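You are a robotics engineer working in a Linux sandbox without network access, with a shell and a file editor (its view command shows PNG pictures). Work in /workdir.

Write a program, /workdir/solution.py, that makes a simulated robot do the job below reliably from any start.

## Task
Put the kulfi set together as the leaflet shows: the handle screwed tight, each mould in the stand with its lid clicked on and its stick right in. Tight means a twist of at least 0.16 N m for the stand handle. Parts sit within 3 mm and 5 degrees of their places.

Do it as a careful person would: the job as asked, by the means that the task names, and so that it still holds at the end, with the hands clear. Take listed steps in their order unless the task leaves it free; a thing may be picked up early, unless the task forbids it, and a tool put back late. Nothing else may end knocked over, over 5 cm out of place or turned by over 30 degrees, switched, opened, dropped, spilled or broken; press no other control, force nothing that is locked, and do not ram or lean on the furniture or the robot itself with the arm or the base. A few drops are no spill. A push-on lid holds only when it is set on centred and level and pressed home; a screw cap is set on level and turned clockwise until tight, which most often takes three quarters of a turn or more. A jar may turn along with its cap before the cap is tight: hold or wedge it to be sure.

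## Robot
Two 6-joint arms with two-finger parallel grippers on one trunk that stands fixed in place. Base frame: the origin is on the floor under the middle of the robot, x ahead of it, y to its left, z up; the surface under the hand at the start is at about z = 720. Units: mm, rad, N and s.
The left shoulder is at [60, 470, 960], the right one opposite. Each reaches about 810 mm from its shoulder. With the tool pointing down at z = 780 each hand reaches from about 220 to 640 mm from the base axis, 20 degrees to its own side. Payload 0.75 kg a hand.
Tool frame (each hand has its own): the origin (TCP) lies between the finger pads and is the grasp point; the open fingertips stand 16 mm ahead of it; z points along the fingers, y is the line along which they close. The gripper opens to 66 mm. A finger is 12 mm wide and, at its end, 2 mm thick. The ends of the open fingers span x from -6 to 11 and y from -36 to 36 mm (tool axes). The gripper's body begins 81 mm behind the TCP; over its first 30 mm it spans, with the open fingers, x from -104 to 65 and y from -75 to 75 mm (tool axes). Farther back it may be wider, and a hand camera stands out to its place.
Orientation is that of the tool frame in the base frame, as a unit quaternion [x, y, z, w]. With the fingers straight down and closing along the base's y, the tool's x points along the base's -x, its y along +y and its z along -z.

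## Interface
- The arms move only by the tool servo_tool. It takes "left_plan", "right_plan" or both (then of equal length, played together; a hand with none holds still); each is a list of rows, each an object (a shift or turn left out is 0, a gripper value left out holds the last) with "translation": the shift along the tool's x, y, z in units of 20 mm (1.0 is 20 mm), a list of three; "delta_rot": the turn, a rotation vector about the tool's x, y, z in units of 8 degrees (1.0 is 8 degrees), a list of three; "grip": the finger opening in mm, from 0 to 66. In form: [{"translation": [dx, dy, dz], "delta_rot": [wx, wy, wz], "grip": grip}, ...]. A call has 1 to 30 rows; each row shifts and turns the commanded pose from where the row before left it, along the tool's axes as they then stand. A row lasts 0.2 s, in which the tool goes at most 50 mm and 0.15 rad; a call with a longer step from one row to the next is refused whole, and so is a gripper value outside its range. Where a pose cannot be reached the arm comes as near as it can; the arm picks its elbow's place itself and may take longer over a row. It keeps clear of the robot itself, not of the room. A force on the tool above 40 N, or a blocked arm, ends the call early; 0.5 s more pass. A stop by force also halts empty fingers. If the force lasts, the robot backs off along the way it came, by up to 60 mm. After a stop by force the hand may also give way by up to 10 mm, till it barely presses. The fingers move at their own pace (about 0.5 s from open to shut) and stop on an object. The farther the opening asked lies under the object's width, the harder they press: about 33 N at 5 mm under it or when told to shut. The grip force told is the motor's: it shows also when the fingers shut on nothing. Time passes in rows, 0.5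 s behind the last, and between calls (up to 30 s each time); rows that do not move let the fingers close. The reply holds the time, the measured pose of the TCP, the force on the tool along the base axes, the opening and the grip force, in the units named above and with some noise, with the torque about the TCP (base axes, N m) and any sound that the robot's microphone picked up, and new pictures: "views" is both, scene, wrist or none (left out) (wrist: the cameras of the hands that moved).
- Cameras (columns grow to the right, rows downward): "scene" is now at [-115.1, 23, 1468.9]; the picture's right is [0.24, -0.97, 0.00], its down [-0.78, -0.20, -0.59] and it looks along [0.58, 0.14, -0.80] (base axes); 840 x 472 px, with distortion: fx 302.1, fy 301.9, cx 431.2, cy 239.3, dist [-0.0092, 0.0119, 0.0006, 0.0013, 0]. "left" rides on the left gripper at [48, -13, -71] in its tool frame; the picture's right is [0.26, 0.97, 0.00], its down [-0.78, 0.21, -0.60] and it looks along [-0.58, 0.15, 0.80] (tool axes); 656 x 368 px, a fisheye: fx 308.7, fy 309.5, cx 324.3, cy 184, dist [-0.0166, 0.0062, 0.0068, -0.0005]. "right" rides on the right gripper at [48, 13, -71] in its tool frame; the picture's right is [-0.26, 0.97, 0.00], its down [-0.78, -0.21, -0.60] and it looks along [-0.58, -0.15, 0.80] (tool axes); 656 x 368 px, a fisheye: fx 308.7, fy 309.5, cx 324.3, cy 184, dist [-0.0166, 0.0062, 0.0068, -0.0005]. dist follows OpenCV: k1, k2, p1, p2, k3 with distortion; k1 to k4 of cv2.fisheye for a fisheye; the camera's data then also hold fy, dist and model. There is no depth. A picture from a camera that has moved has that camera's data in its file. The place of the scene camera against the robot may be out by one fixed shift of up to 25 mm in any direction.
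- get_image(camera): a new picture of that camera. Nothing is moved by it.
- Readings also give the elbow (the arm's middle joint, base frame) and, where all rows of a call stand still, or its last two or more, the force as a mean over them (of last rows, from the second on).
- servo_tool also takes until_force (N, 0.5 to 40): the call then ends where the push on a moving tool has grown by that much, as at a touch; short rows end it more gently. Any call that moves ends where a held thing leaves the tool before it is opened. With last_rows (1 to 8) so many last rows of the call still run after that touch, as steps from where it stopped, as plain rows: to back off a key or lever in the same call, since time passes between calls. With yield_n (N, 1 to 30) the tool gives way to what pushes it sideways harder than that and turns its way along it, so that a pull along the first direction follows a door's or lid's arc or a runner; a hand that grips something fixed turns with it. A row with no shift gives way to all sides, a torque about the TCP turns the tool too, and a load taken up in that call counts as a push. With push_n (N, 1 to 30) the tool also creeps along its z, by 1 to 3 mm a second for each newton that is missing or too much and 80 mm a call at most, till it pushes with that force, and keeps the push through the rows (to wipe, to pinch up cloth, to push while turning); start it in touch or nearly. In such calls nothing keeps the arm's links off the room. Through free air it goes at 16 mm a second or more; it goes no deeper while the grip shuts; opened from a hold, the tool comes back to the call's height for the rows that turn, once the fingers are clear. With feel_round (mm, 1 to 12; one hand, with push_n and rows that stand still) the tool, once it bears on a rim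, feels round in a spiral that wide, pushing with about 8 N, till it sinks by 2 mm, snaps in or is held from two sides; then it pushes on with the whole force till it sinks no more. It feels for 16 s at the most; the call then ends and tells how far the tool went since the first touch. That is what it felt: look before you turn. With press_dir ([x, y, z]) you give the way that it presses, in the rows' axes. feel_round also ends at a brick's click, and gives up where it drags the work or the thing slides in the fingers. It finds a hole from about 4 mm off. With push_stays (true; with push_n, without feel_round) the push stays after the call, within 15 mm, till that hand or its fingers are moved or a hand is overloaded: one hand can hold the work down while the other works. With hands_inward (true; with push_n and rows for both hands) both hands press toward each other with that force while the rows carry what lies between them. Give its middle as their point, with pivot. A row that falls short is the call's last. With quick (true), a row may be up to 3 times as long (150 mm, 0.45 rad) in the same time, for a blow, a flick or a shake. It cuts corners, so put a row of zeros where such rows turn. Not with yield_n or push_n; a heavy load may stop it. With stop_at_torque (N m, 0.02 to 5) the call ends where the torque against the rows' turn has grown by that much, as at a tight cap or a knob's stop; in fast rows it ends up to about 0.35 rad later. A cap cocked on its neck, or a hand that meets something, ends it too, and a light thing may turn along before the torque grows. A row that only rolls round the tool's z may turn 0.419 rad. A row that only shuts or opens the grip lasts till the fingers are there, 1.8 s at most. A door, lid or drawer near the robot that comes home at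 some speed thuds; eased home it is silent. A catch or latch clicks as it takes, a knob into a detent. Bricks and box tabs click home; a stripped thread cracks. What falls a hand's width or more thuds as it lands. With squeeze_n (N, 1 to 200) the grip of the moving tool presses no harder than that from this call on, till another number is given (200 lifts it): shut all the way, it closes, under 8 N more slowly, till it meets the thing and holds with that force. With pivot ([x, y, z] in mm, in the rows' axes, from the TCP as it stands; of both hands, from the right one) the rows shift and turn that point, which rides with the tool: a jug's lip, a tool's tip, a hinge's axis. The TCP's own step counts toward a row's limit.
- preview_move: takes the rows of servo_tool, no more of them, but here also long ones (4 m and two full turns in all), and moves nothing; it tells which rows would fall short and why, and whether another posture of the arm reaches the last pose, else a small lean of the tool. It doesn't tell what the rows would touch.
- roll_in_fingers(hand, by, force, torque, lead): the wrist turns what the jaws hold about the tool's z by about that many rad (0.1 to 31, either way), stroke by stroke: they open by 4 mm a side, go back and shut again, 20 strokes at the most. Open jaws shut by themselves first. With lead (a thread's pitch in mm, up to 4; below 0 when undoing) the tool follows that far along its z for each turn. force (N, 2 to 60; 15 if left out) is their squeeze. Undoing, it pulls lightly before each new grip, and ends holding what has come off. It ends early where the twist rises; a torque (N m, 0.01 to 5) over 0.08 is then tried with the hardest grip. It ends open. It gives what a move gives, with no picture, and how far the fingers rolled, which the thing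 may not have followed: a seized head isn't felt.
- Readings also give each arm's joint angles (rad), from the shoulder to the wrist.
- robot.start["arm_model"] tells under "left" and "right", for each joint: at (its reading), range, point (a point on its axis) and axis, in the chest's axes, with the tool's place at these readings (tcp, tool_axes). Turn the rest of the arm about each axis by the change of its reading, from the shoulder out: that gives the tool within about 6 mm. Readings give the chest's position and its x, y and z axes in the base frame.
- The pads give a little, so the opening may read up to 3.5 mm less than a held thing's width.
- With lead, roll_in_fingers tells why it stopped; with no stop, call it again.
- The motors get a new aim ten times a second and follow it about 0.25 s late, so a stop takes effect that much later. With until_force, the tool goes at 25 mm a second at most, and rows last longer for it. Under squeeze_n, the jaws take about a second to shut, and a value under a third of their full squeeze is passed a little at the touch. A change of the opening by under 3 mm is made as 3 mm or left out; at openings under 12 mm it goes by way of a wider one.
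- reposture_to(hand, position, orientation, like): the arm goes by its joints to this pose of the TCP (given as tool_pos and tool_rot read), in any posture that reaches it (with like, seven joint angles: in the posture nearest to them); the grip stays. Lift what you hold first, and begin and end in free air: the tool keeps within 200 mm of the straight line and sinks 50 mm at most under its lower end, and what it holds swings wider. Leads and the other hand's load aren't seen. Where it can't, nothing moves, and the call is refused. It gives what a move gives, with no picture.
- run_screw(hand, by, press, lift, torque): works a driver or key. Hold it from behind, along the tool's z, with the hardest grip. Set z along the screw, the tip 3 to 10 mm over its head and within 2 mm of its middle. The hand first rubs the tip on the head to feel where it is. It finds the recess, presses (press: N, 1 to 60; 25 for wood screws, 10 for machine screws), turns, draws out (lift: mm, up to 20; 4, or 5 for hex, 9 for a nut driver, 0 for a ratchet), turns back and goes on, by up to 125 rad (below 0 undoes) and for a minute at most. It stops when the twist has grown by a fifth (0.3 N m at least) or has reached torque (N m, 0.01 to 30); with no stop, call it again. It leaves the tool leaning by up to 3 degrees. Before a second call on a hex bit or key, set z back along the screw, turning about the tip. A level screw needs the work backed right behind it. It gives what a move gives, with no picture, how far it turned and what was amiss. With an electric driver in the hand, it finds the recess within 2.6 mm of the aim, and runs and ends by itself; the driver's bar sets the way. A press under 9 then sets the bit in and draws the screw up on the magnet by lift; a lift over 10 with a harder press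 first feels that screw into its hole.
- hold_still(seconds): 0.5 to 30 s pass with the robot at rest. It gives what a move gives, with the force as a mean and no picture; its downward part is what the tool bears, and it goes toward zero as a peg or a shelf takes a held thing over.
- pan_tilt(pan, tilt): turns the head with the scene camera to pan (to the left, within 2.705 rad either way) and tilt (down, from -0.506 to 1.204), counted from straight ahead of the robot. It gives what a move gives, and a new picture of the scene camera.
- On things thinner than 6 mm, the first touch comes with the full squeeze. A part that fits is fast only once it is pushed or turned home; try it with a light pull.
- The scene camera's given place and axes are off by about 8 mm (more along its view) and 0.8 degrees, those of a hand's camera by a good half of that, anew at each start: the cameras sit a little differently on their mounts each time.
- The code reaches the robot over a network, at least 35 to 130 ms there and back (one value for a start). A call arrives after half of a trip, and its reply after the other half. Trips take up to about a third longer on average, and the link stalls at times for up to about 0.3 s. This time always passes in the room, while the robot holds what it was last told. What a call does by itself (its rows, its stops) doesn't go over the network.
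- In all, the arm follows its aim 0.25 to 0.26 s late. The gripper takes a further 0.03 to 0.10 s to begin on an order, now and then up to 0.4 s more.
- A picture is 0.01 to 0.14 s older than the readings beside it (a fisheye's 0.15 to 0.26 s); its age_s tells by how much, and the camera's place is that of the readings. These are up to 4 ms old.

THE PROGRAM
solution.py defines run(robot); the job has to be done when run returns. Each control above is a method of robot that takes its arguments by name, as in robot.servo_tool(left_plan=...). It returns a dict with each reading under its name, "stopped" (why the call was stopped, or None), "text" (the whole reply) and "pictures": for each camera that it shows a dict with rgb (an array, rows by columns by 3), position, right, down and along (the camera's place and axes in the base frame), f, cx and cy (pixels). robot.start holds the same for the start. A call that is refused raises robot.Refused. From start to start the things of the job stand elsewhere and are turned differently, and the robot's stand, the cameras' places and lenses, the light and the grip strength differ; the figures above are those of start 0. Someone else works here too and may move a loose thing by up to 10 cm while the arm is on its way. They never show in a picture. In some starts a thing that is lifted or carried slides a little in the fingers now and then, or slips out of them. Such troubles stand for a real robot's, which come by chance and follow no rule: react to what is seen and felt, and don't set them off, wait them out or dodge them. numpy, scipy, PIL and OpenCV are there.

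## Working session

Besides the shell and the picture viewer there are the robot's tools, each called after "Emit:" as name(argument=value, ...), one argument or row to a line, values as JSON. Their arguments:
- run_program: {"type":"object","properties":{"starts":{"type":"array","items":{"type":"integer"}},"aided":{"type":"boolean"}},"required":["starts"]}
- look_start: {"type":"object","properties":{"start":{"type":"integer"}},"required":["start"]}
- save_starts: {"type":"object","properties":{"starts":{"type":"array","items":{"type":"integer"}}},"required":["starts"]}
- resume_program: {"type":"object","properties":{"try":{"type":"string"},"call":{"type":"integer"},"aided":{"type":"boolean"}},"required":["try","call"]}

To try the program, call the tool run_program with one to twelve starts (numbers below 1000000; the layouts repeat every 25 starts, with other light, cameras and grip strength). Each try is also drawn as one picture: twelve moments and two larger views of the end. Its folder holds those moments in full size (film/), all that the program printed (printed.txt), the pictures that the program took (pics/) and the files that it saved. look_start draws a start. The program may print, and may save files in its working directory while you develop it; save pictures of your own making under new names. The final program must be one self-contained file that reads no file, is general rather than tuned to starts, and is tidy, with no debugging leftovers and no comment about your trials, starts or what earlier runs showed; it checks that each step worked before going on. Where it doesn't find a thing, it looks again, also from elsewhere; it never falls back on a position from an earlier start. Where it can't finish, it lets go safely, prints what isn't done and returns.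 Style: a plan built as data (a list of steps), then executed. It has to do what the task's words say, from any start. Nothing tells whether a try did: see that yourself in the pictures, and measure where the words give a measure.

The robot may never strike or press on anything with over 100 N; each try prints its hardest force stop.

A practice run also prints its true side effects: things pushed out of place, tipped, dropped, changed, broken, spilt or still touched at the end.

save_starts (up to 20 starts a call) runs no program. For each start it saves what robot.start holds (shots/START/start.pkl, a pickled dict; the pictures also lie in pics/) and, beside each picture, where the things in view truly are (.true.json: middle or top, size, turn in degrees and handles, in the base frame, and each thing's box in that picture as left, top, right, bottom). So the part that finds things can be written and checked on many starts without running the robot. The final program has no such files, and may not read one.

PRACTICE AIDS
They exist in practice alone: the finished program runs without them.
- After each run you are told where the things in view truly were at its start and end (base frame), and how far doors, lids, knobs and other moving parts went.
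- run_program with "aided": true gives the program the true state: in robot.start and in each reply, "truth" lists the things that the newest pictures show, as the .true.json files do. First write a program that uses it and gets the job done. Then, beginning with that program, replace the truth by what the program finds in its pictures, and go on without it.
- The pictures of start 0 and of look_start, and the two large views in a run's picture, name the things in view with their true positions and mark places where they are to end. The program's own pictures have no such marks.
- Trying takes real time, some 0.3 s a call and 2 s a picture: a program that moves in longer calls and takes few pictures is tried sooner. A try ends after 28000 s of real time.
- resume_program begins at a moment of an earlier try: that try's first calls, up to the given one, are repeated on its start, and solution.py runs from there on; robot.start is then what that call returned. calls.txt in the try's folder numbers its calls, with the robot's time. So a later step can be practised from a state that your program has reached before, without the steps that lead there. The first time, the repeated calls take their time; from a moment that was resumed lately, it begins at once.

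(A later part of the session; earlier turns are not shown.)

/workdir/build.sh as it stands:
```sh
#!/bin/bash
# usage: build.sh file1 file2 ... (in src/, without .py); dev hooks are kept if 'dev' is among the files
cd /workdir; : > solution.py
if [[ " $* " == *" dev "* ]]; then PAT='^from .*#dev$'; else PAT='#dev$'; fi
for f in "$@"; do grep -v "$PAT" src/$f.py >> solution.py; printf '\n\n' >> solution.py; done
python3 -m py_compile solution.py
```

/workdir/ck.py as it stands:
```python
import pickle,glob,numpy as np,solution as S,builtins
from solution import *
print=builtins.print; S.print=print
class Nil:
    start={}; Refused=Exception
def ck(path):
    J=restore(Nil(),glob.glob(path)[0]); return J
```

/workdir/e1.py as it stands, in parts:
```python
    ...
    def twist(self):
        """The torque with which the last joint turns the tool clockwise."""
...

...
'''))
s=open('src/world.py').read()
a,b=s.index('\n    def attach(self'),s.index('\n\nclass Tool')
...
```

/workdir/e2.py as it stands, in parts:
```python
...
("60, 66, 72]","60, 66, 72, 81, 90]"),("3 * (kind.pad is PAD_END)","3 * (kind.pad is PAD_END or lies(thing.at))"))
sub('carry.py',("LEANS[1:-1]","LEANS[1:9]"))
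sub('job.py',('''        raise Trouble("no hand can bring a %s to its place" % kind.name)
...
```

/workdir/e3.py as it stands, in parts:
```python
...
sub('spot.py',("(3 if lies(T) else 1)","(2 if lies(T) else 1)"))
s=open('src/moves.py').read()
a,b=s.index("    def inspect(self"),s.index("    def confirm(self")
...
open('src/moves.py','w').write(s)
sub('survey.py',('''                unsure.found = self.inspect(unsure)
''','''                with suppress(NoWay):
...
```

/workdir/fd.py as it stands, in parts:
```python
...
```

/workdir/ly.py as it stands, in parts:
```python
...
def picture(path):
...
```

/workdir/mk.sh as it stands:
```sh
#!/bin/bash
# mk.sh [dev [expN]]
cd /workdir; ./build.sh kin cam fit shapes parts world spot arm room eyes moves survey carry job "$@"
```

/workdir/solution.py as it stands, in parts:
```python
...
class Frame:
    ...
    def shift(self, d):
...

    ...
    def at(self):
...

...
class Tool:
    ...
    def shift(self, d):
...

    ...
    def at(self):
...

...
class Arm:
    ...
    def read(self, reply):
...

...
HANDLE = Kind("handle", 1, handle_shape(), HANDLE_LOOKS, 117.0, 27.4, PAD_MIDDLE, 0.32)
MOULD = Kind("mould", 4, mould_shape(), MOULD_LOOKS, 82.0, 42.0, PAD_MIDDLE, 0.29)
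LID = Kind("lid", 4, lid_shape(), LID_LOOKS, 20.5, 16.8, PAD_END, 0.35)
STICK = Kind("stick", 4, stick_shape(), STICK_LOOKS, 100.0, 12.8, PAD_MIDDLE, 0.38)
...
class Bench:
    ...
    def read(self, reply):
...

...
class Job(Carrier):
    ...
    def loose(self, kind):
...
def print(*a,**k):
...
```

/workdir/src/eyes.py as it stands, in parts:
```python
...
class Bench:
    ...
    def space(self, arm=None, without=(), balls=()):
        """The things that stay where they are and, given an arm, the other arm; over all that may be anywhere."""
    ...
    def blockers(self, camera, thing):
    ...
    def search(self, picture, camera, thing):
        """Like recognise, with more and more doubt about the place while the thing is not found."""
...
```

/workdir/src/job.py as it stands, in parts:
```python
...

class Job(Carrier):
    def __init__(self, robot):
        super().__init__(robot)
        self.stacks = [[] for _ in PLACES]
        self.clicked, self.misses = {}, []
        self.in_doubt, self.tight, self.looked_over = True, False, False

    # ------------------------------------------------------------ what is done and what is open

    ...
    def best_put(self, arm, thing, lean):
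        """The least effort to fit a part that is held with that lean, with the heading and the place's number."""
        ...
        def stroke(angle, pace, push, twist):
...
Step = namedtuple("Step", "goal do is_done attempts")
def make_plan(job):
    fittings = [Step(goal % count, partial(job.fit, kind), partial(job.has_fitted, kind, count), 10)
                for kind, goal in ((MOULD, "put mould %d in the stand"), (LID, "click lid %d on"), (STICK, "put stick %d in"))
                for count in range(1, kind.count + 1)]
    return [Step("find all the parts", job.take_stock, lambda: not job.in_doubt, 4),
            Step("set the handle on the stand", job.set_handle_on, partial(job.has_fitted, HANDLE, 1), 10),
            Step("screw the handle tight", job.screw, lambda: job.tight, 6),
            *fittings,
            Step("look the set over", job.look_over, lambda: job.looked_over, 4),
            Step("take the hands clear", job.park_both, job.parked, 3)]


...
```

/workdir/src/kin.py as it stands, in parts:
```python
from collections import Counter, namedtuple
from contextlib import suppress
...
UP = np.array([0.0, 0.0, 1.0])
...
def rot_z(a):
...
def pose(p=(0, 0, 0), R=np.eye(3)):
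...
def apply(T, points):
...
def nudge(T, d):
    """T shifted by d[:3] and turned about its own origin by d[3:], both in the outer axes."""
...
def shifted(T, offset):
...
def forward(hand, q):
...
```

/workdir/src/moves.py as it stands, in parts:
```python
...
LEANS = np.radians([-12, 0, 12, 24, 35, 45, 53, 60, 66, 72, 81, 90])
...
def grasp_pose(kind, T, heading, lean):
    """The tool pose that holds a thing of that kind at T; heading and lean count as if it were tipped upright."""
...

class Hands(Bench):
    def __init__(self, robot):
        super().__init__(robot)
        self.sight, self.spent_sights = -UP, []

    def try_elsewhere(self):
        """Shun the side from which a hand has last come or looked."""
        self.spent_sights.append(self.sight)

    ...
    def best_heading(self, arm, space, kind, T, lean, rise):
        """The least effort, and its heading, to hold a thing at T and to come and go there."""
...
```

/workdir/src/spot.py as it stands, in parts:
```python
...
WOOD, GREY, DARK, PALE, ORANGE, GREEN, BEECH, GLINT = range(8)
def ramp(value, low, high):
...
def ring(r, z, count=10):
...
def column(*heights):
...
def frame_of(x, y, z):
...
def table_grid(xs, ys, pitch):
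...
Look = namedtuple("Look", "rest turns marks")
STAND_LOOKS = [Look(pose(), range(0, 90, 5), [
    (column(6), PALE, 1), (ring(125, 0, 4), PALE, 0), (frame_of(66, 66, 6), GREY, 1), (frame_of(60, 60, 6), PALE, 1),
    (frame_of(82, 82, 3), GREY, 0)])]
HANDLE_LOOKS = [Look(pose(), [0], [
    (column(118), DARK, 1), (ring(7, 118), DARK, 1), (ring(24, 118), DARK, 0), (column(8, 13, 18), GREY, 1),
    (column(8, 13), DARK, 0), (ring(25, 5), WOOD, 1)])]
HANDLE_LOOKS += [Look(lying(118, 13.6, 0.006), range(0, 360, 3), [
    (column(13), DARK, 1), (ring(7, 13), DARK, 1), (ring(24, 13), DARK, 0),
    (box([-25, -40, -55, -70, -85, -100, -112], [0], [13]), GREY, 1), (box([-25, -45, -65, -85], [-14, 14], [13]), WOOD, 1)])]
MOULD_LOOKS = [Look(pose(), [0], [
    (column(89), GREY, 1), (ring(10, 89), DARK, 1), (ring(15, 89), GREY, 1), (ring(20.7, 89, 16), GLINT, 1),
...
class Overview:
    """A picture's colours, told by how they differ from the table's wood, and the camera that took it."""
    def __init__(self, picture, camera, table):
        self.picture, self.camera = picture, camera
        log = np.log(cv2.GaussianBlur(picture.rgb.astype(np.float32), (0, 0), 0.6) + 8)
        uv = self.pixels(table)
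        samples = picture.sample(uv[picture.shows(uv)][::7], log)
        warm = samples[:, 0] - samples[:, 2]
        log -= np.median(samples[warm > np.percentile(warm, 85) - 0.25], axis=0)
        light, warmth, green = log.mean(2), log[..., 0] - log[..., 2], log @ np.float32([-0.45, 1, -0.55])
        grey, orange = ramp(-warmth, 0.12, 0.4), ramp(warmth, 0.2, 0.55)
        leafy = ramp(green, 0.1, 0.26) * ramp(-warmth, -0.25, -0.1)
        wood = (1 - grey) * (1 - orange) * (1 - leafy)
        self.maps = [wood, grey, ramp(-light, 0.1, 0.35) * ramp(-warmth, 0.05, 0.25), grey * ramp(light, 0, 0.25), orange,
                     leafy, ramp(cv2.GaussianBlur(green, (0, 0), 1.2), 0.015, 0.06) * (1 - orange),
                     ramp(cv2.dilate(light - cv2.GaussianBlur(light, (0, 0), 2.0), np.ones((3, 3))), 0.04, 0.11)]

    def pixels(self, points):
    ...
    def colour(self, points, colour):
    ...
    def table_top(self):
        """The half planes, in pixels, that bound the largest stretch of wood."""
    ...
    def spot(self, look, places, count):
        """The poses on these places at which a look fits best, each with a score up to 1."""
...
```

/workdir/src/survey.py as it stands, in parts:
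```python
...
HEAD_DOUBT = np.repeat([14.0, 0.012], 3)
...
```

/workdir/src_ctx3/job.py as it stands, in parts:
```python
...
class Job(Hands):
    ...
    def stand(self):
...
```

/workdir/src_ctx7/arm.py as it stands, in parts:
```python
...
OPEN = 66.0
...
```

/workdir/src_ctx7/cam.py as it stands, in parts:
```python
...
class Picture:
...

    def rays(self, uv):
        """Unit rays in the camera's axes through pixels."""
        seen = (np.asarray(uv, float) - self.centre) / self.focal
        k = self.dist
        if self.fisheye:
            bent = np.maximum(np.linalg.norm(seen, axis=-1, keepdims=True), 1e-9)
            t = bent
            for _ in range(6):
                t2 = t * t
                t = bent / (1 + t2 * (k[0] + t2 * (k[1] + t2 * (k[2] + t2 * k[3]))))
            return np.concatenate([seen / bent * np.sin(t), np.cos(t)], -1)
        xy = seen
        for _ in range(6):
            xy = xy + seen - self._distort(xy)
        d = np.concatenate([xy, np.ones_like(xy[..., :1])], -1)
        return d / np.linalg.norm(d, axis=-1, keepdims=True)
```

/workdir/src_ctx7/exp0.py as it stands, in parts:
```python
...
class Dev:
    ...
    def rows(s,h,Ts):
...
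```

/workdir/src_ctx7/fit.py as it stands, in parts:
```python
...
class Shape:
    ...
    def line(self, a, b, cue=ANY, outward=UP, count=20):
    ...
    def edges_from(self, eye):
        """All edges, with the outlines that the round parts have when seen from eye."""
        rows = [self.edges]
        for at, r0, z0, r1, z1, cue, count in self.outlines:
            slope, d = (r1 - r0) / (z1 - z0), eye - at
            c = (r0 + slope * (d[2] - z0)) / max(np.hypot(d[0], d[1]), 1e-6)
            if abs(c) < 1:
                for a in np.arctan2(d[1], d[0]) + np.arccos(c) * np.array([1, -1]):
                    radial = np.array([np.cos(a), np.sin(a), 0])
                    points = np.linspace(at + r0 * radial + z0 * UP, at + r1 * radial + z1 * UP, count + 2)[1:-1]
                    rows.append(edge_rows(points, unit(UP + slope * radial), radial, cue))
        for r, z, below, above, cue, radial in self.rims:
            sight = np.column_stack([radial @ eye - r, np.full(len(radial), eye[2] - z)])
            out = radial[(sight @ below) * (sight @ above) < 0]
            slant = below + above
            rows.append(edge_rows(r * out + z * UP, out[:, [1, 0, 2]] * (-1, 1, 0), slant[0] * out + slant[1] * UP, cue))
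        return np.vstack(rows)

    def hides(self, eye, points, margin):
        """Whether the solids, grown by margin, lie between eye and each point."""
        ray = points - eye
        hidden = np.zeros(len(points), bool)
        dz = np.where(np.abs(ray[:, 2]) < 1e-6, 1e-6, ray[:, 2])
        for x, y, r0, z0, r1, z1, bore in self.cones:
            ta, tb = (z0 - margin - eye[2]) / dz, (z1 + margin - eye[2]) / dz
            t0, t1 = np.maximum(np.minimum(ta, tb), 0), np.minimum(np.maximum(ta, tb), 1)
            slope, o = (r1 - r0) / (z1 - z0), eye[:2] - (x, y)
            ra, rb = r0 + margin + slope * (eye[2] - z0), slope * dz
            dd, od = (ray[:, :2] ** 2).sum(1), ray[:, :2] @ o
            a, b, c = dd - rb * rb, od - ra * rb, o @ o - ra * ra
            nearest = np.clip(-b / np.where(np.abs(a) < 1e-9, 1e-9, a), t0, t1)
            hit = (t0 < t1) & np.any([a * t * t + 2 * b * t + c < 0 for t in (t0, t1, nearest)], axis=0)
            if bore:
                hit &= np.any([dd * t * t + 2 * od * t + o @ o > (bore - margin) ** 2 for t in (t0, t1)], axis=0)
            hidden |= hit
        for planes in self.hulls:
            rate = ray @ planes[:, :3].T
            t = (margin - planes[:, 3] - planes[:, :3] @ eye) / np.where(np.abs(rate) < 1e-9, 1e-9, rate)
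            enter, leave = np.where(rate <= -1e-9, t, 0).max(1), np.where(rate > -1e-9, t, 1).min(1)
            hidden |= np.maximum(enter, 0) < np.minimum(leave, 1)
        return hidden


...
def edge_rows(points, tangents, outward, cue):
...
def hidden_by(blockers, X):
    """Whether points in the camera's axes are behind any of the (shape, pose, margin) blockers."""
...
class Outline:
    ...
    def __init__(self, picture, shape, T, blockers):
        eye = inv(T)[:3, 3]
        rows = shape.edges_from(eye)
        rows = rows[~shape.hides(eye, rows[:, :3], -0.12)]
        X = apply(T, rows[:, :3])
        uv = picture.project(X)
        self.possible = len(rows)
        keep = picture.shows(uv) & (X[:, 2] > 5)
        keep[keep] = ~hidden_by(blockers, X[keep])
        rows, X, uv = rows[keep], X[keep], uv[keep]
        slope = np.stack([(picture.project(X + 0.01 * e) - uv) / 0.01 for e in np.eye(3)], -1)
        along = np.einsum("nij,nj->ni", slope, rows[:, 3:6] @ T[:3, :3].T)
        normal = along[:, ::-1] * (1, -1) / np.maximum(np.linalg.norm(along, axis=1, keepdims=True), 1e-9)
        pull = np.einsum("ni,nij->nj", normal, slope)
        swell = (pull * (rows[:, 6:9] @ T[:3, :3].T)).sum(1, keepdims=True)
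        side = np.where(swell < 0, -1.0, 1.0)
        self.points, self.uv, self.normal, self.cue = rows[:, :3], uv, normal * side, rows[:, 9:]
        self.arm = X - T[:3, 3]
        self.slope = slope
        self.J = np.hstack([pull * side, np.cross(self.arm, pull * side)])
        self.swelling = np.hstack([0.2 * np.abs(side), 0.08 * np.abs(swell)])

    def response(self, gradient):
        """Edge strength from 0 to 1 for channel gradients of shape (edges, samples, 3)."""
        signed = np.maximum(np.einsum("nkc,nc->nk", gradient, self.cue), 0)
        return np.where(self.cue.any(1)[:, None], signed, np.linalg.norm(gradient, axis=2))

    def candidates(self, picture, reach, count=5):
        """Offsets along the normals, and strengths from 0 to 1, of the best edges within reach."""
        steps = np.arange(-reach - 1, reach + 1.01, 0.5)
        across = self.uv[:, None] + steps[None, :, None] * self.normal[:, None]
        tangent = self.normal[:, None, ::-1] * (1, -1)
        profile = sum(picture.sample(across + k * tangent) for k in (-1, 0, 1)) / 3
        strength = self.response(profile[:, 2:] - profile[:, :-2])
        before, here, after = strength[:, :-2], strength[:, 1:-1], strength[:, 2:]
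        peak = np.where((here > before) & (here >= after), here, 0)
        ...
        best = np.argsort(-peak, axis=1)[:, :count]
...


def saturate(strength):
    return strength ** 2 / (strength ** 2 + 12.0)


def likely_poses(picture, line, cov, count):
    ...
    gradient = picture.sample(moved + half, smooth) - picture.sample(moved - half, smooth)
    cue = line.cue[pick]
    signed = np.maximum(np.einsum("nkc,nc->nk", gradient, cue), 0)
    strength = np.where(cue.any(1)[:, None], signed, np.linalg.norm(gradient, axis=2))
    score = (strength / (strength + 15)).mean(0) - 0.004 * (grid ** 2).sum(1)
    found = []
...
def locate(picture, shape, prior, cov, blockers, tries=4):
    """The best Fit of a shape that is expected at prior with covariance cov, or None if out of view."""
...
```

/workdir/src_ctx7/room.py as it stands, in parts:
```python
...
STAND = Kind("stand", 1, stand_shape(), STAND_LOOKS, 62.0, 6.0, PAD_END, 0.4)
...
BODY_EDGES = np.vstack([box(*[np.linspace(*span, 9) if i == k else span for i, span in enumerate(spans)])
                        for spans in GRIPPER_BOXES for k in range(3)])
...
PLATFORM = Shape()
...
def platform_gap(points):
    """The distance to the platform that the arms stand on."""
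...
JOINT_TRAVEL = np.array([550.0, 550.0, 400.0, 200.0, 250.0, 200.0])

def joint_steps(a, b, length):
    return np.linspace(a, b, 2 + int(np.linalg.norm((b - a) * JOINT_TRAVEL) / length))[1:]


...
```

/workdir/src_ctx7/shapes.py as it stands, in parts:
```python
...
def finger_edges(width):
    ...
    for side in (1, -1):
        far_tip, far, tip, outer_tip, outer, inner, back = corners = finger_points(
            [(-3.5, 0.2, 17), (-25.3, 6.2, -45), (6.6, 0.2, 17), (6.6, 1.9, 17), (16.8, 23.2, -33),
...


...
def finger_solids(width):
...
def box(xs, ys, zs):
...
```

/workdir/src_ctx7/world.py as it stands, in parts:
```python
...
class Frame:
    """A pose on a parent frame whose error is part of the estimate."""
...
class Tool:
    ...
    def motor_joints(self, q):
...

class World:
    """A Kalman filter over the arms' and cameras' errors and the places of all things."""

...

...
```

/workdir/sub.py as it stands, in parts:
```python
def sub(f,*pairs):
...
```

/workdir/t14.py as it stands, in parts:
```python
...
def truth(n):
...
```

View /workdir/v/ly.png

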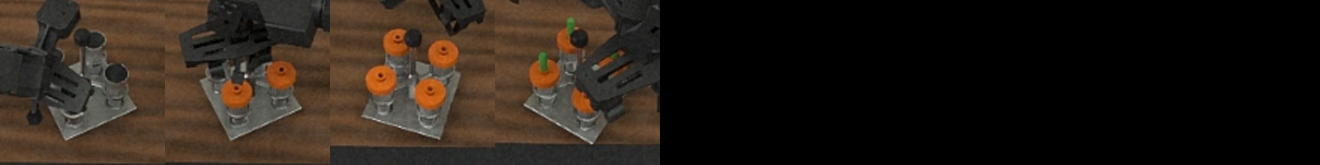

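```bash
cd /workdir && cp -r src src_ctx8a && cat > e4.py <<'E'
from sub import sub
import re
s=open('src/cam.py').read(); s=s[:s.index('\n    def rays')]; open('src/cam.py','w').write(s)
sub('kin.py',('from collections import Counter','''"""Put the kulfi set together: screw the handle onto the stand, then fit the moulds, the lids and the sticks.

The head camera spots the things by colour. The hand cameras then fit each thing's edges, and one filter learns
from these fits where the things are and how far the arms' readings are off. One hand works while the other one
watches. The plan, at the end of this file, is a list of steps, each with a check of whether it is done.
"""
from collections import Counter'''))
sub('fit.py',('        self.possible = len(rows)\n',''),
 ('nearest = np.clip(-b','closest = np.clip(-b'),('(t0, t1, nearest)','(t0, t1, closest)'),
 ('''            slant = below + above
            rows.append(edge_rows(r * out + z * UP, out[:, [1, 0, 2]] * (-1, 1, 0), slant[0] * out + slant[1] * UP, cue))''',
  '''            slant, tangents = below + above, out[:, [1, 0, 2]] * (-1, 1, 0)
            rows.append(edge_rows(r * out + z * UP, tangents, slant[0] * out + slant[1] * UP, cue))'''),
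 ('''    def response(self, gradient):
        """Edge strength from 0 to 1 for channel gradients of shape (edges, samples, 3)."""
        signed = np.maximum(np.einsum("nkc,nc->nk", gradient, self.cue), 0)
        return np.where(self.cue.any(1)[:, None], signed, np.linalg.norm(gradient, axis=2))

''',''),
 ('self.response(profile[:, 2:] - profile[:, :-2])','edge_strength(profile[:, 2:] - profile[:, :-2], self.cue)'),
 ('''def saturate(strength):''','''def edge_strength(gradient, cue):
    """How much channel gradients of shape (edges, samples, 3) look like edges with these cues."""
    signed = np.maximum(np.einsum("nkc,nc->nk", gradient, cue), 0)
    return np.where(cue.any(1)[:, None], signed, np.linalg.norm(gradient, axis=2))


def saturate(strength):'''),
 ('''    cue = line.cue[pick]
    signed = np.maximum(np.einsum("nkc,nc->nk", gradient, cue), 0)
    strength = np.where(cue.any(1)[:, None], signed, np.linalg.norm(gradient, axis=2))
''','''    strength = edge_strength(gradient, line.cue[pick])
'''))
sub('shapes.py',('far_tip, far, tip, outer_tip, outer, inner, back = corners','far_tip, far, tip, outer_tip, outer, *_ = corners'))
sub('spot.py',('''    (frame_of(82, 82, 3), GREY, 0)])]
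''','''    (frame_of(82, 82, 3), GREY, 0)])]
STAND_LOOKS += [Look(pose(), range(0, 90, 5), [
    (column(172), DARK, 1), (ring(7, 172, 4), DARK, 1), (frame_of(66, 66, 6), WOOD, 0), (frame_of(82, 82, 3), WOOD, 1),
    (frame_of(66, 66, 6), PALE, 1)])]
'''),
('''[13]), GREY, 1), (box([-25, -45''','''[13]), GREY, 1),
    (box([-25, -45'''),
('''        self.maps = [wood, grey, ramp(-light, 0.1, 0.35) * ramp(-warmth, 0.05, 0.25), grey * ramp(light, 0, 0.25), orange,
                     leafy, ramp(cv2.GaussianBlur(green, (0, 0), 1.2), 0.015, 0.06) * (1 - orange),
                     ramp(cv2.dilate(light - cv2.GaussianBlur(light, (0, 0), 2.0), np.ones((3, 3))), 0.04, 0.11)]
''','''        dark, pale = ramp(-light, 0.1, 0.35) * ramp(-warmth, 0.05, 0.25), grey * ramp(light, 0, 0.25)
        beech = ramp(cv2.GaussianBlur(green, (0, 0), 1.2), 0.015, 0.06) * (1 - orange)
        glint = ramp(cv2.dilate(light - cv2.GaussianBlur(light, (0, 0), 2.0), np.ones((3, 3))), 0.04, 0.11)
        self.maps = [wood, grey, dark, pale, orange, leafy, beech, glint]
'''))
E
python3 e4.py && cat > src/exp15.py <<'E'
_see=Job.see; _N=Counter()
def see(J,arm,thing):
    kind=thing.kind; n=kind.count-len(J.loose(kind))
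    if n=={MOULD:2,LID:2,STICK:1,HANDLE:9}[kind] and not _N[kind]:
        _N[kind]=1; rng=np.random.default_rng(int(thing.at[0,3]*100)); a=rng.uniform(0,6.3)
        J.stand.frame.shift(np.r_[rng.uniform(45,100)*np.array([np.cos(a),np.sin(a),0]),0,0,rng.uniform(-.2,.2)]); print('TROUBLE belief shifted',J.robot.n)
    _see(J,arm,thing)
Job.see=see
E
./mk.sh && python3 unused.py && awk 'length>120{print NR": "$0}' solution.py
```

```text
unused [('run', 2118)]
relative ['self']
view_pose ['self']
take_along ['self']
let_go ['self']
expect_in ['self']
twice []
2139 lines; long: [(1147, 122), (1186, 121), (1273, 122), (1278, 121), (1448, 122), (1588, 121), (1602, 122), (1656, 124), (1670, 122), (1743, 122), (1778, 125), (1875, 127), (1885, 122), (2006, 121), (2108, 126)]
['print(self.lose(arm.held, "has slipped out of the fingers"))', 'print("Not done:", "; ".join(step.goal for step in plan if not step.is_done()))', 'print("%s: %s" % (step.goal, trouble))', 'print("The kulfi set is put together.")']
1147:             gaps += [platform_gap(body) + 8, platform_gap(apply(forward(arm.hand, arm.tool.motor_joints(q)), BODY_EDGES))]
1186:         slack = [gap - 1 + distance / 120 * max(0.0, np.linalg.norm((q - end) * JOINT_TRAVEL) - 25) for end, gap in ends]
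1273:         return hands + [(PLATFORM, back, 0.0)] + [(t.kind.shape, back @ t.at, 0.3) for t in self.things if t is not thing]
1278:         fit = locate(picture, thing.kind.shape, T, cov, self.blockers(camera.at, thing), 8 if thing.kind is STAND else 4)
1448:                 hidden = hidden_by([(shape, shifted(at, -eye), 0.0) for shape, at in solids + [(finger_solids(OPEN), T)]],
1588:             T = min((T @ pose(R=rot_z(k * np.pi / 2)) for k in range(4)), key=lambda T: -T[:3, 0] @ thing.frame.T[:3, 0])
1602:         solids = [(t.kind.shape, shifted(t.at, -eye), 4.0) for t in self.things if t.kind.support and t is not self.stand]
1656:     return [grasp_pose(way.thing.kind, shifted(way.thing.at, share * change[:3]), way.heading + share * change[5], way.lean)
1670:                 for thing in things for space in [self.space(without=[thing])] for arm in self.free_arms for lean in LEANS
1743:                     self.put_down(self.holder(), [nudge(self.stand.at, change * share) for share in np.linspace(0, 1, 9)])
1778:             arm.move(*[shifted(nudge(start, change * share), lift * UP) @ hold for share in np.linspace(0, 1, 5)], step=12.0)
1875:                 best = min(best, (*self.best_heading(arm, space, thing.kind, home, lean, joint.depth + 22), number), key=first)
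1885:                     puts[way.arm, way.lean] = way._replace(cost=way.cost + self.best_put(way.arm, way.thing, way.lean)[0])
2006:         """Turn the handle, stroke by stroke and pressing the stand down, until a slow stroke is stopped by the twist."""
2108:                 for kind, goal in ((MOULD, "put mould %d in the stand"), (LID, "click lid %d on"), (STICK, "put stick %d in"))
```

```bash
cd /workdir && cat > e5.py <<'E'
from sub import sub
import re,textwrap
def hoist(f,name,before):
    s=open('src/'+f).read()
    m=re.search(r'\n    def %s\(self, .*?(?=\n\n    def |\n\n    # |\n*\Z)'%name,s,re.S)
    body=textwrap.dedent(m.group(0).strip('\n')).replace('(self, ','(',1)
    s=s[:m.start()-1]+s[m.end():]
    s=s.replace(before,body+'\n\n\n'+before,1); open('src/'+f,'w').write(s.rstrip('\n')+'\n')
    for g in 'world eyes moves survey carry job'.split():
        t=open(f'src/{g}.py').read(); open(f'src/{g}.py','w').write(t.replace('self.%s('%name,name+'('))
hoist('world.py','relative','class World:')
for n in ('view_pose','take_along','let_go'): hoist('moves.py',n,'class Hands(Bench):')
hoist('job.py','expect_in','class Job(Carrier):')
sub('room.py',('''            gaps += [platform_gap(body) + 8, platform_gap(apply(forward(arm.hand, arm.tool.motor_joints(q)), BODY_EDGES))]
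''','''            as_read = forward(arm.hand, arm.tool.motor_joints(q))
            gaps += [platform_gap(body) + 8, platform_gap(apply(as_read, BODY_EDGES))]
'''),
('''        slack = [gap - 1 + distance / 120 * max(0.0, np.linalg.norm((q - end) * JOINT_TRAVEL) - 25) for end, gap in ends]
''','''        slack = [gap - 1 + distance / 120 * max(0.0, joint_travel(end, q) - 25) for end, gap in ends]
'''),
('''def joint_steps(a, b, length):
    return np.linspace(a, b, 2 + int(np.linalg.norm((b - a) * JOINT_TRAVEL) / length))[1:]
''','''def joint_travel(a, b):
    return np.linalg.norm((b - a) * JOINT_TRAVEL)


def joint_steps(a, b, length):
    return np.linspace(a, b, 2 + int(joint_travel(a, b) / length))[1:]
'''))
sub('eyes.py',('''        return hands + [(PLATFORM, back, 0.0)] + [(t.kind.shape, back @ t.at, 0.3) for t in self.things if t is not thing]
''','''        others = [(t.kind.shape, back @ t.at, 0.3) for t in self.things if t is not thing]
        return hands + [(PLATFORM, back, 0.0)] + others
'''),
('''        fit = locate(picture, thing.kind.shape, T, cov, self.blockers(camera.at, thing), 8 if thing.kind is STAND else 4)
        if not fit or fit.count < (120 if thing.kind is STAND else 22):
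''','''        tries, fewest_edges = (8, 120) if thing.kind is STAND else (4, 22)
        fit = locate(picture, thing.kind.shape, T, cov, self.blockers(camera.at, thing), tries)
        if not fit or fit.count < fewest_edges:
'''))
sub('moves.py',('''                hidden = hidden_by([(shape, shifted(at, -eye), 0.0) for shape, at in solids + [(finger_solids(OPEN), T)]],
                                   marks - eye).mean()
''','''                blockers = [(shape, shifted(at, -eye), 0.0) for shape, at in solids + [(finger_solids(OPEN), T)]]
                hidden = hidden_by(blockers, marks - eye).mean()
'''))
sub('survey.py',('''            T = min((T @ pose(R=rot_z(k * np.pi / 2)) for k in range(4)), key=lambda T: -T[:3, 0] @ thing.frame.T[:3, 0])
''','''            alike = [T @ pose(R=rot_z(k * np.pi / 2)) for k in range(4)]
            T = max(alike, key=lambda turned_on: turned_on[:3, 0] @ thing.frame.T[:3, 0])
'''),
('''        solids = [(t.kind.shape, shifted(t.at, -eye), 4.0) for t in self.things if t.kind.support and t is not self.stand]
''','''        parts = [t for t in self.things if t.kind.support and t is not self.stand]
        solids = [(t.kind.shape, shifted(t.at, -eye), 4.0) for t in parts]
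'''))
sub('carry.py',('''    return [grasp_pose(way.thing.kind, shifted(way.thing.at, share * change[:3]), way.heading + share * change[5], way.lean)
            for share in np.linspace(0, 1, count)]
''','''    return [grasp_pose(way.thing.kind, shifted(way.thing.at, d[:3]), way.heading + d[5], way.lean)
            for d in np.linspace(0, change, count)]
'''),
('''                for thing in things for space in [self.space(without=[thing])] for arm in self.free_arms for lean in LEANS
''','''                for thing in things for space in [self.space(without=[thing])]
                for arm in self.free_arms for lean in LEANS
'''),
('[nudge(self.stand.at, change * share) for share in np.linspace(0, 1, 9)]','[nudge(self.stand.at, d) for d in np.linspace(0, change, 9)]'),
('[shifted(nudge(start, change * share), lift * UP) @ hold for share in np.linspace(0, 1, 5)]','[shifted(nudge(start, d), lift * UP) @ hold for d in np.linspace(0, change, 5)]'))
sub('job.py',('''                best = min(best, (*self.best_heading(arm, space, thing.kind, home, lean, joint.depth + 22), number), key=first)
''','''                cost, heading = self.best_heading(arm, space, thing.kind, home, lean, joint.depth + 22)
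                best = min(best, (cost, heading, number), key=first)
'''),
('''                    puts[way.arm, way.lean] = way._replace(cost=way.cost + self.best_put(way.arm, way.thing, way.lean)[0])
''','''                    put_cost = self.best_put(way.arm, way.thing, way.lean)[0]
                    puts[way.arm, way.lean] = way._replace(cost=way.cost + put_cost)
'''),
('Turn the handle, stroke by stroke and pressing the stand down, until a slow stroke is stopped by the twist.','Turn the handle stroke by stroke, pressing the stand down, until the twist stops a slow stroke.'),
('''    fittings = [Step(goal % count, partial(job.fit, kind), partial(job.has_fitted, kind, count), 10)
                for kind, goal in ((MOULD, "put mould %d in the stand"), (LID, "click lid %d on"), (STICK, "put stick %d in"))
                for count in range(1, kind.count + 1)]
''','''    goals = {MOULD: "put mould %d in the stand", LID: "click lid %d on", STICK: "put stick %d in"}
    fittings = [Step(goal % count, partial(job.fit, kind), partial(job.has_fitted, kind, count), 10)
                for kind, goal in goals.items() for count in range(1, kind.count + 1)]
'''))
E
python3 e5.py && ./mk.sh && python3 unused.py && ./mk.sh dev && python3 t46.py && python3 dry.py 3 10
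```

```text
unused [('run', 2135)]
twice []
2156 lines; long: []
['print(self.lose(arm.held, "has slipped out of the fingers"))', 'print("Not done:", "; ".join(step.goal for step in plan if not step.is_done()))', 'print("%s: %s" % (step.goal, trouble))', 'print("The kulfi set is put together.")']
65 s07 #0 0.33 d6 a-2     | 65 s09 #0 0.38 d1 a-2     | 65 s11 #0 0.57 d4 a-1     | 65 s16 #2 0.18 d3 a2     
== 3 cpu 29 robot 810 pics 183
STAND [488. -33.] [-110.    0.    0.] 10.0 [] | handle L 60 3.3 all 5.7 | STAND [378.97 -31.63] [ 0.   50.    0.26] 10.0 [] | handle L 60 3.3 all 6.2 | mould L 24 0.0 all 0.5 | mould L 24 0.0 all 0.7 | mould L 24 0.0 all 1.1 | mould L 12 0.0 all inf | STAND [380.    19.47] [ 0.    0.   -2.36] 10.0 [] | mould L 24 0.0 all 0.7 | lid R 0 0.0 all 0.0 | lid R 12 0.0 all 0.5 | lid R 24 0.0 all 1.9 | STAND [380.75  19.31] [-12.94 -48.3   -2.36] 10.0 [] | lid R 0 0.0 all 0.1 | lid R 0 0.0 all 0.1 | stick R 12 0.1 all 0.1 | stick R 24 0.1 all 0.2 | stick R 24 0.2 all 1.5 | STAND [367.28 -27.97] [0.   0.   2.62] 10.0 [] | stick R 24 0.2 all 0.2 | stick R 24 0.1 all 0.2
== 10 cpu 31 robot 825 pics 179
STAND [487. -19.] [-77.27 -20.71   0.  ] 10.0 [] | handle L 45 1.4 all 2.1 | mould R 24 0.0 all 0.3 | mould L 24 0.0 all 0.4 | mould L 24 0.0 all 1.2 | STAND [410.26 -38.99] [-56.57  56.57   2.09] 10.0 [] | mould L 24 0.0 all 0.4 | mould L 24 0.0 all 1.0 | lid R 12 0.0 all 0.0 | lid R 12 0.0 all 0.6 | lid R 12 0.0 all 1.1 | lid R 0 0.0 all inf | STAND [354.54  17.63] [ -0.   -25.     2.36] 10.0 [] | lid R 0 0.0 all 0.1 | stick R 12 0.1 all 0.1 | stick R 12 0.1 all 0.1 | stick R 35 0.1 all 2.4 | STAND [354.36  -7.75] [0.   0.   2.88] 10.0 [] | stick R 12 0.1 all 0.1 | stick R 24 0.1 all 0.2
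```

```bash
cd /workdir && cat > t47.py <<'E'
from ly import *
from t14 import truth
import re
res=[]
for run in sorted(glob.glob('runs/02[3-9]_*')):
    n=int(run.split('start')[1]); ps=sorted(glob.glob(run+'/pics/*_scene.png'))
    if len(ps)<3: continue
    P=picture(ps[2]); W=World(); head=Frame(W,None,P.given,HEAD_DOUBT); V=Overview(P,head,table_grid((300,600),(-400,400),4))
    top=V.table_top(); g=table_grid((150,1000),(-800,800),4); g=g[(V.pixels(g)@top[:,:2].T+top[:,2]).max(1)<15]
    c=[t for m in (n%25,n%25+25,n%25+50) for t in truth(m) if t['name']=='kulfi stand'][0]['centre']
    r=[[(s,np.linalg.norm(T[:2,3]-c[:2])<50) for s,T in V.spot(l,g,5)] for l in STAND_LOOKS]
    res.append((n,max([s for s,ok in r[0] if ok],default=0),max([s for s,ok in r[0] if not ok],default=0),max([s for s,ok in r[1]],default=0)))
res=np.array(res); print(len(res),'true min',np.sort(res[:,1])[:6],'false max',np.sort(res[:,2])[-4:],'loaded max',np.sort(res[:,3])[-6:])
E
python3 t47.py; ./mk.sh dev exp15
```

```text
43 true min [0.63 0.68 0.69 0.76 0.77 0.77] false max [0.6  0.6  0.64 0.69] loaded max [0.11 0.12 0.12 0.3  0.31 0.32]
```

Emit:
run_program(
  starts=[53,57,58,63,66,67],
  aided=true,
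)

```text
start 53: the program ran to its end; ended at 1185 s after 665 calls; force stops 0; side effects: none; picture: runs/031_start53/film.png
truly, at the start (base frame, mm): kulfi stand middle [488.0, -33.0, 754.0], turned -125.0 degrees; kulfi mould middle [452.0, 236.0, 765.0], turned -30.0 degrees; kulfi stick middle [614.0, -193.0, 785.0], turned -89.0 degrees; kulfi mould middle [524.0, 328.0, 765.0], turned -165.0 degrees; kulfi stick middle [614.0, -243.0, 785.0], turned -89.0 degrees; kulfi mould middle [443.0, 118.0, 765.0], turned 176.0 degrees; kulfi stick middle [615.0, -293.0, 785.0], turned -89.0 degrees; kulfi mould middle [614.0, 177.0, 765.0], turned 97.0 degrees; kulfi stick middle [613.0, -342.0, 785.0], turned -89.0 degrees; mould lid middle [289.0, -108.0, 731.0], turned -106.0 degrees; mould lid middle [311.0, -251.0, 731.0], turned -120.0 degrees; mould lid middle [362.0, -162.0, 731.0], turned -72.0 degrees; mould lid middle [447.0, -282.0, 731.0], turned -109.0 degrees; stand handle middle [688.0, 38.0, 785.0], turned -109.0 degrees; stick block middle [614.0, -267.0, 740.0], turned -89.0 degrees
truly, at the end (base frame, mm): kulfi stand middle [348.0, -41.0, 754.0], turned 24.0 degrees; kulfi mould middle [369.0, 15.0, 773.0], turned -45.0 degrees; kulfi stick middle [291.0, -22.0, 811.0], turned -80.0 degrees; kulfi mould middle [292.0, -21.0, 773.0], turned 171.0 degrees; kulfi stick middle [327.0, -96.0, 811.0], turned -57.0 degrees; kulfi mould middle [404.0, -62.0, 773.0], turned -6.0 degrees; kulfi stick middle [369.0, 15.0, 811.0], turned 97.0 degrees; kulfi mould middle [327.0, -97.0, 773.0], turned -165.0 degrees; kulfi stick middle [404.0, -62.0, 811.0], turned 65.0 degrees; mould lid middle [292.0, -21.0, 818.0],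 turned -81.0 degrees; mould lid middle [404.0, -62.0, 818.0], turned 6.0 degrees; mould lid middle [327.0, -97.0, 818.0], turned -71.0 degrees; mould lid middle [369.0, 15.0, 818.0], turned 69.0 degrees; stand handle middle [348.0, -41.0, 839.0], turned -61.0 degrees
TROUBLE belief shifted 223
TROUBLE 230 t 429.8 put mould 3 in the stand: the stand is not where it was left
TROUBLE belief shifted 399
TROUBLE 405 t 727.3 click lid 3 on: the stand is not where it was left
TROUBLE 445 t 803.5 click lid 4 on: the lid is not where it was
TROUBLE belief shifted 539
TROUBLE 546 t 979.3 put stick 2 in: the stand is not where it was left

start 57: the program ran to its end; ended at 1181 s after 650 calls; force stops 0; side effects: none; picture: runs/031_start57/film.png
truly, at the start (base frame, mm): kulfi stand middle [457.0, -30.0, 754.0], turned -77.0 degrees; kulfi mould middle [414.0, 156.0, 765.0], turned 72.0 degrees; kulfi stick middle [604.0, -166.0, 785.0], turned -98.0 degrees; kulfi mould middle [344.0, 168.0, 765.0], turned -15.0 degrees; kulfi stick middle [597.0, -215.0, 785.0], turned -98.0 degrees; kulfi mould middle [582.0, 155.0, 765.0], turned 43.0 degrees; kulfi stick middle [590.0, -265.0, 785.0], turned -98.0 degrees; kulfi mould middle [393.0, 283.0, 765.0], turned -150.0 degrees; kulfi stick middle [582.0, -313.0, 785.0], turned -98.0 degrees; mould lid middle [341.0, -164.0, 731.0], turned -73.0 degrees; mould lid middle [343.0, -276.0, 731.0], turned -79.0 degrees; mould lid middle [435.0, -213.0, 731.0], turned -92.0 degrees; mould lid middle [500.0, -301.0, 731.0], turned -80.0 degrees; stand handle middle [590.0, 32.0, 785.0], turned -78.0 degrees; stick block middle [593.0, -239.0, 740.0], turned -98.0 degrees
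truly, at the end (base frame, mm): kulfi stand middle [349.0, -27.0, 754.0], turned 132.0 degrees; kulfi mould middle [346.0, -87.0, 773.0], turned -148.0 degrees; kulfi stick middle [290.0, -25.0, 811.0], turned -81.0 degrees; kulfi mould middle [353.0, 32.0, 773.0], turned -18.0 degrees; kulfi stick middle [346.0, -87.0, 811.0], turned -71.0 degrees; kulfi mould middle [408.0, -30.0, 773.0], turned -143.0 degrees; kulfi stick middle [353.0, 33.0, 811.0], turned 95.0 degrees; kulfi mould middle [289.0, -24.0, 773.0], turned 154.0 degrees; kulfi stick middle [408.0, -30.0, 811.0], turned 82.0 degrees; mould lid middle [346.0, -87.0, 818.0], turned -28.0 degrees; mould lid middle [408.0, -30.0, 818.0], turned 68.0 degrees; mould lid middle [289.0, -24.0, 818.0], turned -108.0 degrees; mould lid middle [353.0, 32.0, 818.0], turned 98.0 degrees; stand handle middle [349.0, -27.0, 839.0], turned 119.0 degrees
TROUBLE belief shifted 221
TROUBLE 227 t 433.0 put mould 3 in the stand: the stand is not where it was left
TROUBLE 289 t 540.3 click lid 1 on: the lid is not where it was
TROUBLE belief shifted 403
TROUBLE 409 t 751.8 click lid 3 on: the stand is not where it was left
TROUBLE belief shifted 523
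TROUBLE 529 t 957.5 put stick 2 in: the stand is not where it was left

start 58: the program ran to its end; ended at 1105 s after 652 calls; force stops 0; side effects: none; picture: runs/031_start58/film.png
truly, at the start (base frame, mm): kulfi stand middle [451.0, 64.0, 754.0], turned -119.0 degrees; kulfi mould middle [391.0, 223.0, 765.0], turned -103.0 degrees; kulfi stick middle [589.0, -80.0, 785.0], turned -95.0 degrees; kulfi mould middle [385.0, 317.0, 765.0], turned -26.0 degrees; kulfi stick middle [585.0, -130.0, 785.0], turned -95.0 degrees; kulfi mould middle [559.0, 193.0, 765.0], turned -130.0 degrees; kulfi stick middle [580.0, -180.0, 785.0], turned -95.0 degrees; kulfi mould middle [460.0, 215.0, 765.0], turned 98.0 degrees; kulfi stick middle [574.0, -228.0, 785.0], turned -95.0 degrees; mould lid middle [313.0, -77.0, 731.0], turned -137.0 degrees; mould lid middle [289.0, -191.0, 731.0], turned -100.0 degrees; mould lid middle [433.0, -82.0, 731.0], turned -137.0 degrees; mould lid middle [389.0, -223.0, 731.0], turned -117.0 degrees; stand handle middle [630.0, 215.0, 785.0], turned -137.0 degrees; stick block middle [582.0, -153.0, 740.0], turned -95.0 degrees
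truly, at the end (base frame, mm): kulfi stand middle [342.0, -64.0, 754.0], turned -87.0 degrees; kulfi mould middle [386.0, -104.0, 773.0], turned 49.0 degrees; kulfi stick middle [386.0, -105.0, 811.0], turned -53.0 degrees; kulfi mould middle [381.0, -20.0, 773.0], turned 174.0 degrees; kulfi stick middle [381.0, -20.0, 811.0], turned 140.0 degrees; kulfi mould middle [298.0, -24.0, 773.0], turned -129.0 degrees; kulfi stick middle [302.0, -108.0, 811.0], turned -121.0 degrees; kulfi mould middle [302.0, -108.0, 773.0], turned 112.0 degrees; kulfi stick middle [298.0, -25.0, 811.0], turned -171.0 degrees; mould lid middle [386.0, -104.0, 818.0], turned 113.0 degrees; mould lid middle [381.0, -20.0, 818.0], turned 58.0 degrees; mould lid middle [298.0, -24.0, 818.0], turned 78.0 degrees; mould lid middle [302.0, -108.0, 818.0], turned -115.0 degrees; stand handle middle [342.0, -64.0, 839.0], turned -126.0 degrees
TROUBLE belief shifted 236
TROUBLE 243 t 429.3 put mould 3 in the stand: the stand is not where it was left
TROUBLE belief shifted 410
TROUBLE 416 t 718.2 click lid 3 on: the stand is not where it was left
TROUBLE belief shifted 525
TROUBLE 531 t 897.0 put stick 2 in: the stand is not where it was left
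The kulfi set is put together.

start 63: the program ran to its end; ended at 1322 s after 714 calls; force stops 0; side effects: none; picture: runs/031_start63/film.png
truly, at the start (base frame, mm): kulfi stand middle [511.0, -18.0, 754.0], turned -149.0 degrees; kulfi mould middle [292.0, 57.0, 765.0], turned -65.0 degrees; kulfi stick middle [522.0, -212.0, 785.0], turned -82.0 degrees; kulfi mould middle [309.0, 370.0, 765.0], turned 164.0 degrees; kulfi stick middle [528.0, -262.0, 785.0], turned -82.0 degrees; kulfi mould middle [491.0, 178.0, 765.0], turned -148.0 degrees; kulfi stick middle [535.0, -311.0, 785.0], turned -82.0 degrees; kulfi mould middle [414.0, 131.0, 765.0], turned 12.0 degrees; kulfi stick middle [540.0, -360.0, 785.0], turned -82.0 degrees; mould lid middle [338.0, -110.0, 731.0], turned -106.0 degrees; mould lid middle [313.0, -184.0, 731.0], turned -86.0 degrees; mould lid middle [419.0, -166.0, 731.0], turned -77.0 degrees; mould lid middle [403.0, -254.0, 731.0], turned -77.0 degrees; stand handle middle [566.0, 209.0, 785.0], turned -56.0 degrees; stick block middle [531.0, -285.0, 740.0], turned -82.0 degrees; leaflet middle [748.0, 116.0, 853.0], turned -89.0 degrees
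truly, at the end (base frame, mm): kulfi stand middle [325.0, -6.0, 754.0], turned 76.0 degrees; kulfi mould middle [294.0, 45.0, 773.0], turned -9.0 degrees; kulfi stick middle [294.0, 46.0, 811.0], turned 140.0 degrees; kulfi mould middle [275.0, -36.0, 773.0], turned 134.0 degrees; kulfi stick middle [375.0, 25.0, 811.0], turned 94.0 degrees; kulfi mould middle [375.0, 24.0, 773.0], turned 80.0 degrees; kulfi stick middle [274.0, -37.0, 811.0], turned -83.0 degrees; kulfi mould middle [356.0, -57.0, 773.0], turned -173.0 degrees; kulfi stick middle [356.0, -57.0, 811.0], turned -12.0 degrees; mould lid middle [356.0, -57.0, 818.0], turned -72.0 degrees; mould lid middle [375.0, 24.0, 818.0], turned 80.0 degrees; mould lid middle [275.0, -36.0, 818.0], turned -54.0 degrees; mould lid middle [294.0, 45.0, 818.0], turned 160.0 degrees; stand handle middle [325.0, -6.0, 839.0], turned -177.0 degrees; stick block middle [531.0, -285.0, 740.0], turned -82.0 degrees
TROUBLE belief shifted 272
TROUBLE 278 t 578.9 put mould 3 in the stand: the stand is not where it was left
TROUBLE belief shifted 465
TROUBLE 471 t 908.2 click lid 3 on: the stand is not where it was left
TROUBLE belief shifted 586
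TROUBLE 592 t 1106.4 put stick 2 in: the stand is not where it was left
The kulfi set is put together.

start 66: the program ran to its end; ended at 1171 s after 644 calls; force stops 0; side effects: none; picture: runs/031_start66/film.png
truly, at the start (base frame, mm): kulfi stand middle [357.0, -123.0, 754.0], turned -29.0 degrees; kulfi mould middle [312.0, 159.0, 765.0], turned -157.0 degrees; kulfi stick middle [540.0, -320.0, 785.0], turned -136.0 degrees; kulfi mould middle [390.0, 250.0, 765.0], turned 95.0 degrees; kulfi stick middle [504.0, -354.0, 785.0], turned -136.0 degrees; kulfi mould middle [420.0, 119.0, 765.0], turned 68.0 degrees; kulfi stick middle [468.0, -389.0, 785.0], turned -136.0 degrees; kulfi mould middle [477.0, 238.0, 765.0], turned -104.0 degrees; kulfi stick middle [431.0, -422.0, 785.0], turned -136.0 degrees; mould lid middle [276.0, -271.0, 731.0], turned -89.0 degrees; mould lid middle [252.0, -362.0, 731.0], turned -77.0 degrees; mould lid middle [352.0, -286.0, 731.0], turned -85.0 degrees; mould lid middle [328.0, -367.0, 731.0], turned -107.0 degrees; stand handle middle [576.0, 33.0, 785.0], turned -75.0 degrees; stick block middle [487.0, -371.0, 740.0], turned -136.0 degrees
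truly, at the end (base frame, mm): kulfi stand middle [313.0, -23.0, 754.0], turned 28.0 degrees; kulfi mould middle [296.0, -80.0, 773.0], turned 49.0 degrees; kulfi stick middle [370.0, -40.0, 811.0], turned -22.0 degrees; kulfi mould middle [330.0, 33.0, 773.0], turned -32.0 degrees; kulfi stick middle [297.0, -79.0, 811.0], turned -40.0 degrees; kulfi mould middle [257.0, -6.0, 773.0], turned 88.0 degrees; kulfi stick middle [331.0, 33.0, 811.0], turned -46.0 degrees; kulfi mould middle [370.0, -40.0, 773.0], turned 28.0 degrees; kulfi stick middle [257.0, -6.0, 811.0], turned -136.0 degrees; mould lid middle [257.0, -6.0, 818.0], turned -151.0 degrees; mould lid middle [296.0, -80.0, 818.0], turned -132.0 degrees; mould lid middle [330.0, 33.0, 818.0], turned 142.0 degrees; mould lid middle [370.0, -40.0, 818.0], turned 28.0 degrees; stand handle middle [313.0, -23.0, 839.0], turned -38.0 degrees; stick block middle [487.0, -370.0, 740.0], turned -136.0 degrees
TROUBLE belief shifted 218
TROUBLE 224 t 444.3 put mould 3 in the stand: the stand is not where it was left
TROUBLE belief shifted 388
TROUBLE 395 t 747.0 click lid 3 on: the stand is not where it was left
TROUBLE belief shifted 503
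TROUBLE 509 t 936.8 put stick 2 in: the stand is not where it was left
TROUBLE 531 t 989.2 put stick 2 in: the stick does not go in

start 67: the program ran to its end; ended at 1105 s after 633 calls; force stops 0; side effects: none; picture: runs/031_start67/film.png
truly, at the start (base frame, mm): kulfi stand middle [489.0, 58.0, 754.0], turned 101.0 degrees; kulfi mould middle [371.0, 225.0, 765.0], turned -93.0 degrees; kulfi stick middle [623.0, -138.0, 785.0], turned -125.0 degrees; kulfi mould middle [575.0, 363.0, 765.0], turned -106.0 degrees; kulfi stick middle [594.0, -179.0, 785.0], turned -125.0 degrees; kulfi mould middle [467.0, 202.0, 765.0], turned 70.0 degrees; kulfi stick middle [565.0, -220.0, 785.0], turned -125.0 degrees; kulfi mould middle [676.0, 186.0, 765.0], turned 84.0 degrees; kulfi stick middle [536.0, -258.0, 785.0], turned -125.0 degrees; mould lid middle [342.0, -151.0, 731.0], turned -120.0 degrees; mould lid middle [316.0, -290.0, 731.0], turned -106.0 degrees; mould lid middle [445.0, -162.0, 731.0], turned -83.0 degrees; mould lid middle [445.0, -242.0, 731.0], turned -67.0 degrees; stand handle middle [628.0, 75.0, 785.0], turned -101.0 degrees; stick block middle [580.0, -198.0, 740.0], turned -125.0 degrees
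truly, at the end (base frame, mm): kulfi stand middle [354.0, -20.0, 754.0], turned -40.0 degrees; kulfi mould middle [295.0, -26.0, 773.0], turned -45.0 degrees; kulfi stick middle [295.0, -25.0, 811.0], turned -111.0 degrees; kulfi mould middle [414.0, -14.0, 773.0], turned 98.0 degrees; kulfi stick middle [359.0, -79.0, 811.0], turned -102.0 degrees; kulfi mould middle [359.0, -79.0, 773.0], turned -90.0 degrees; kulfi stick middle [414.0, -14.0, 811.0], turned 72.0 degrees; kulfi mould middle [349.0, 39.0, 773.0], turned 34.0 degrees; kulfi stick middle [348.0, 39.0, 811.0], turned 123.0 degrees; mould lid middle [349.0, 39.0, 818.0], turned 97.0 degrees; mould lid middle [414.0, -14.0, 818.0], turned 42.0 degrees; mould lid middle [359.0, -79.0, 818.0], turned -117.0 degrees; mould lid middle [295.0, -25.0, 818.0], turned 15.0 degrees; stand handle middle [354.0, -20.0, 839.0], turned 127.0 degrees
TROUBLE 42 t 86.8 set the handle on the stand: stopped in row 11 (left hand): the held thing left the tool; the commanded pose is 
TROUBLE belief shifted 220
TROUBLE 226 t 407.3 put mould 3 in the stand: the stand is not where it was left
TROUBLE belief shifted 390
TROUBLE 396 t 704.5 click lid 3 on: the stand is not where it was left
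TROUBLE belief shifted 507
TROUBLE 515 t 897.3 put stick 2 in: the stand is not where it was left
```

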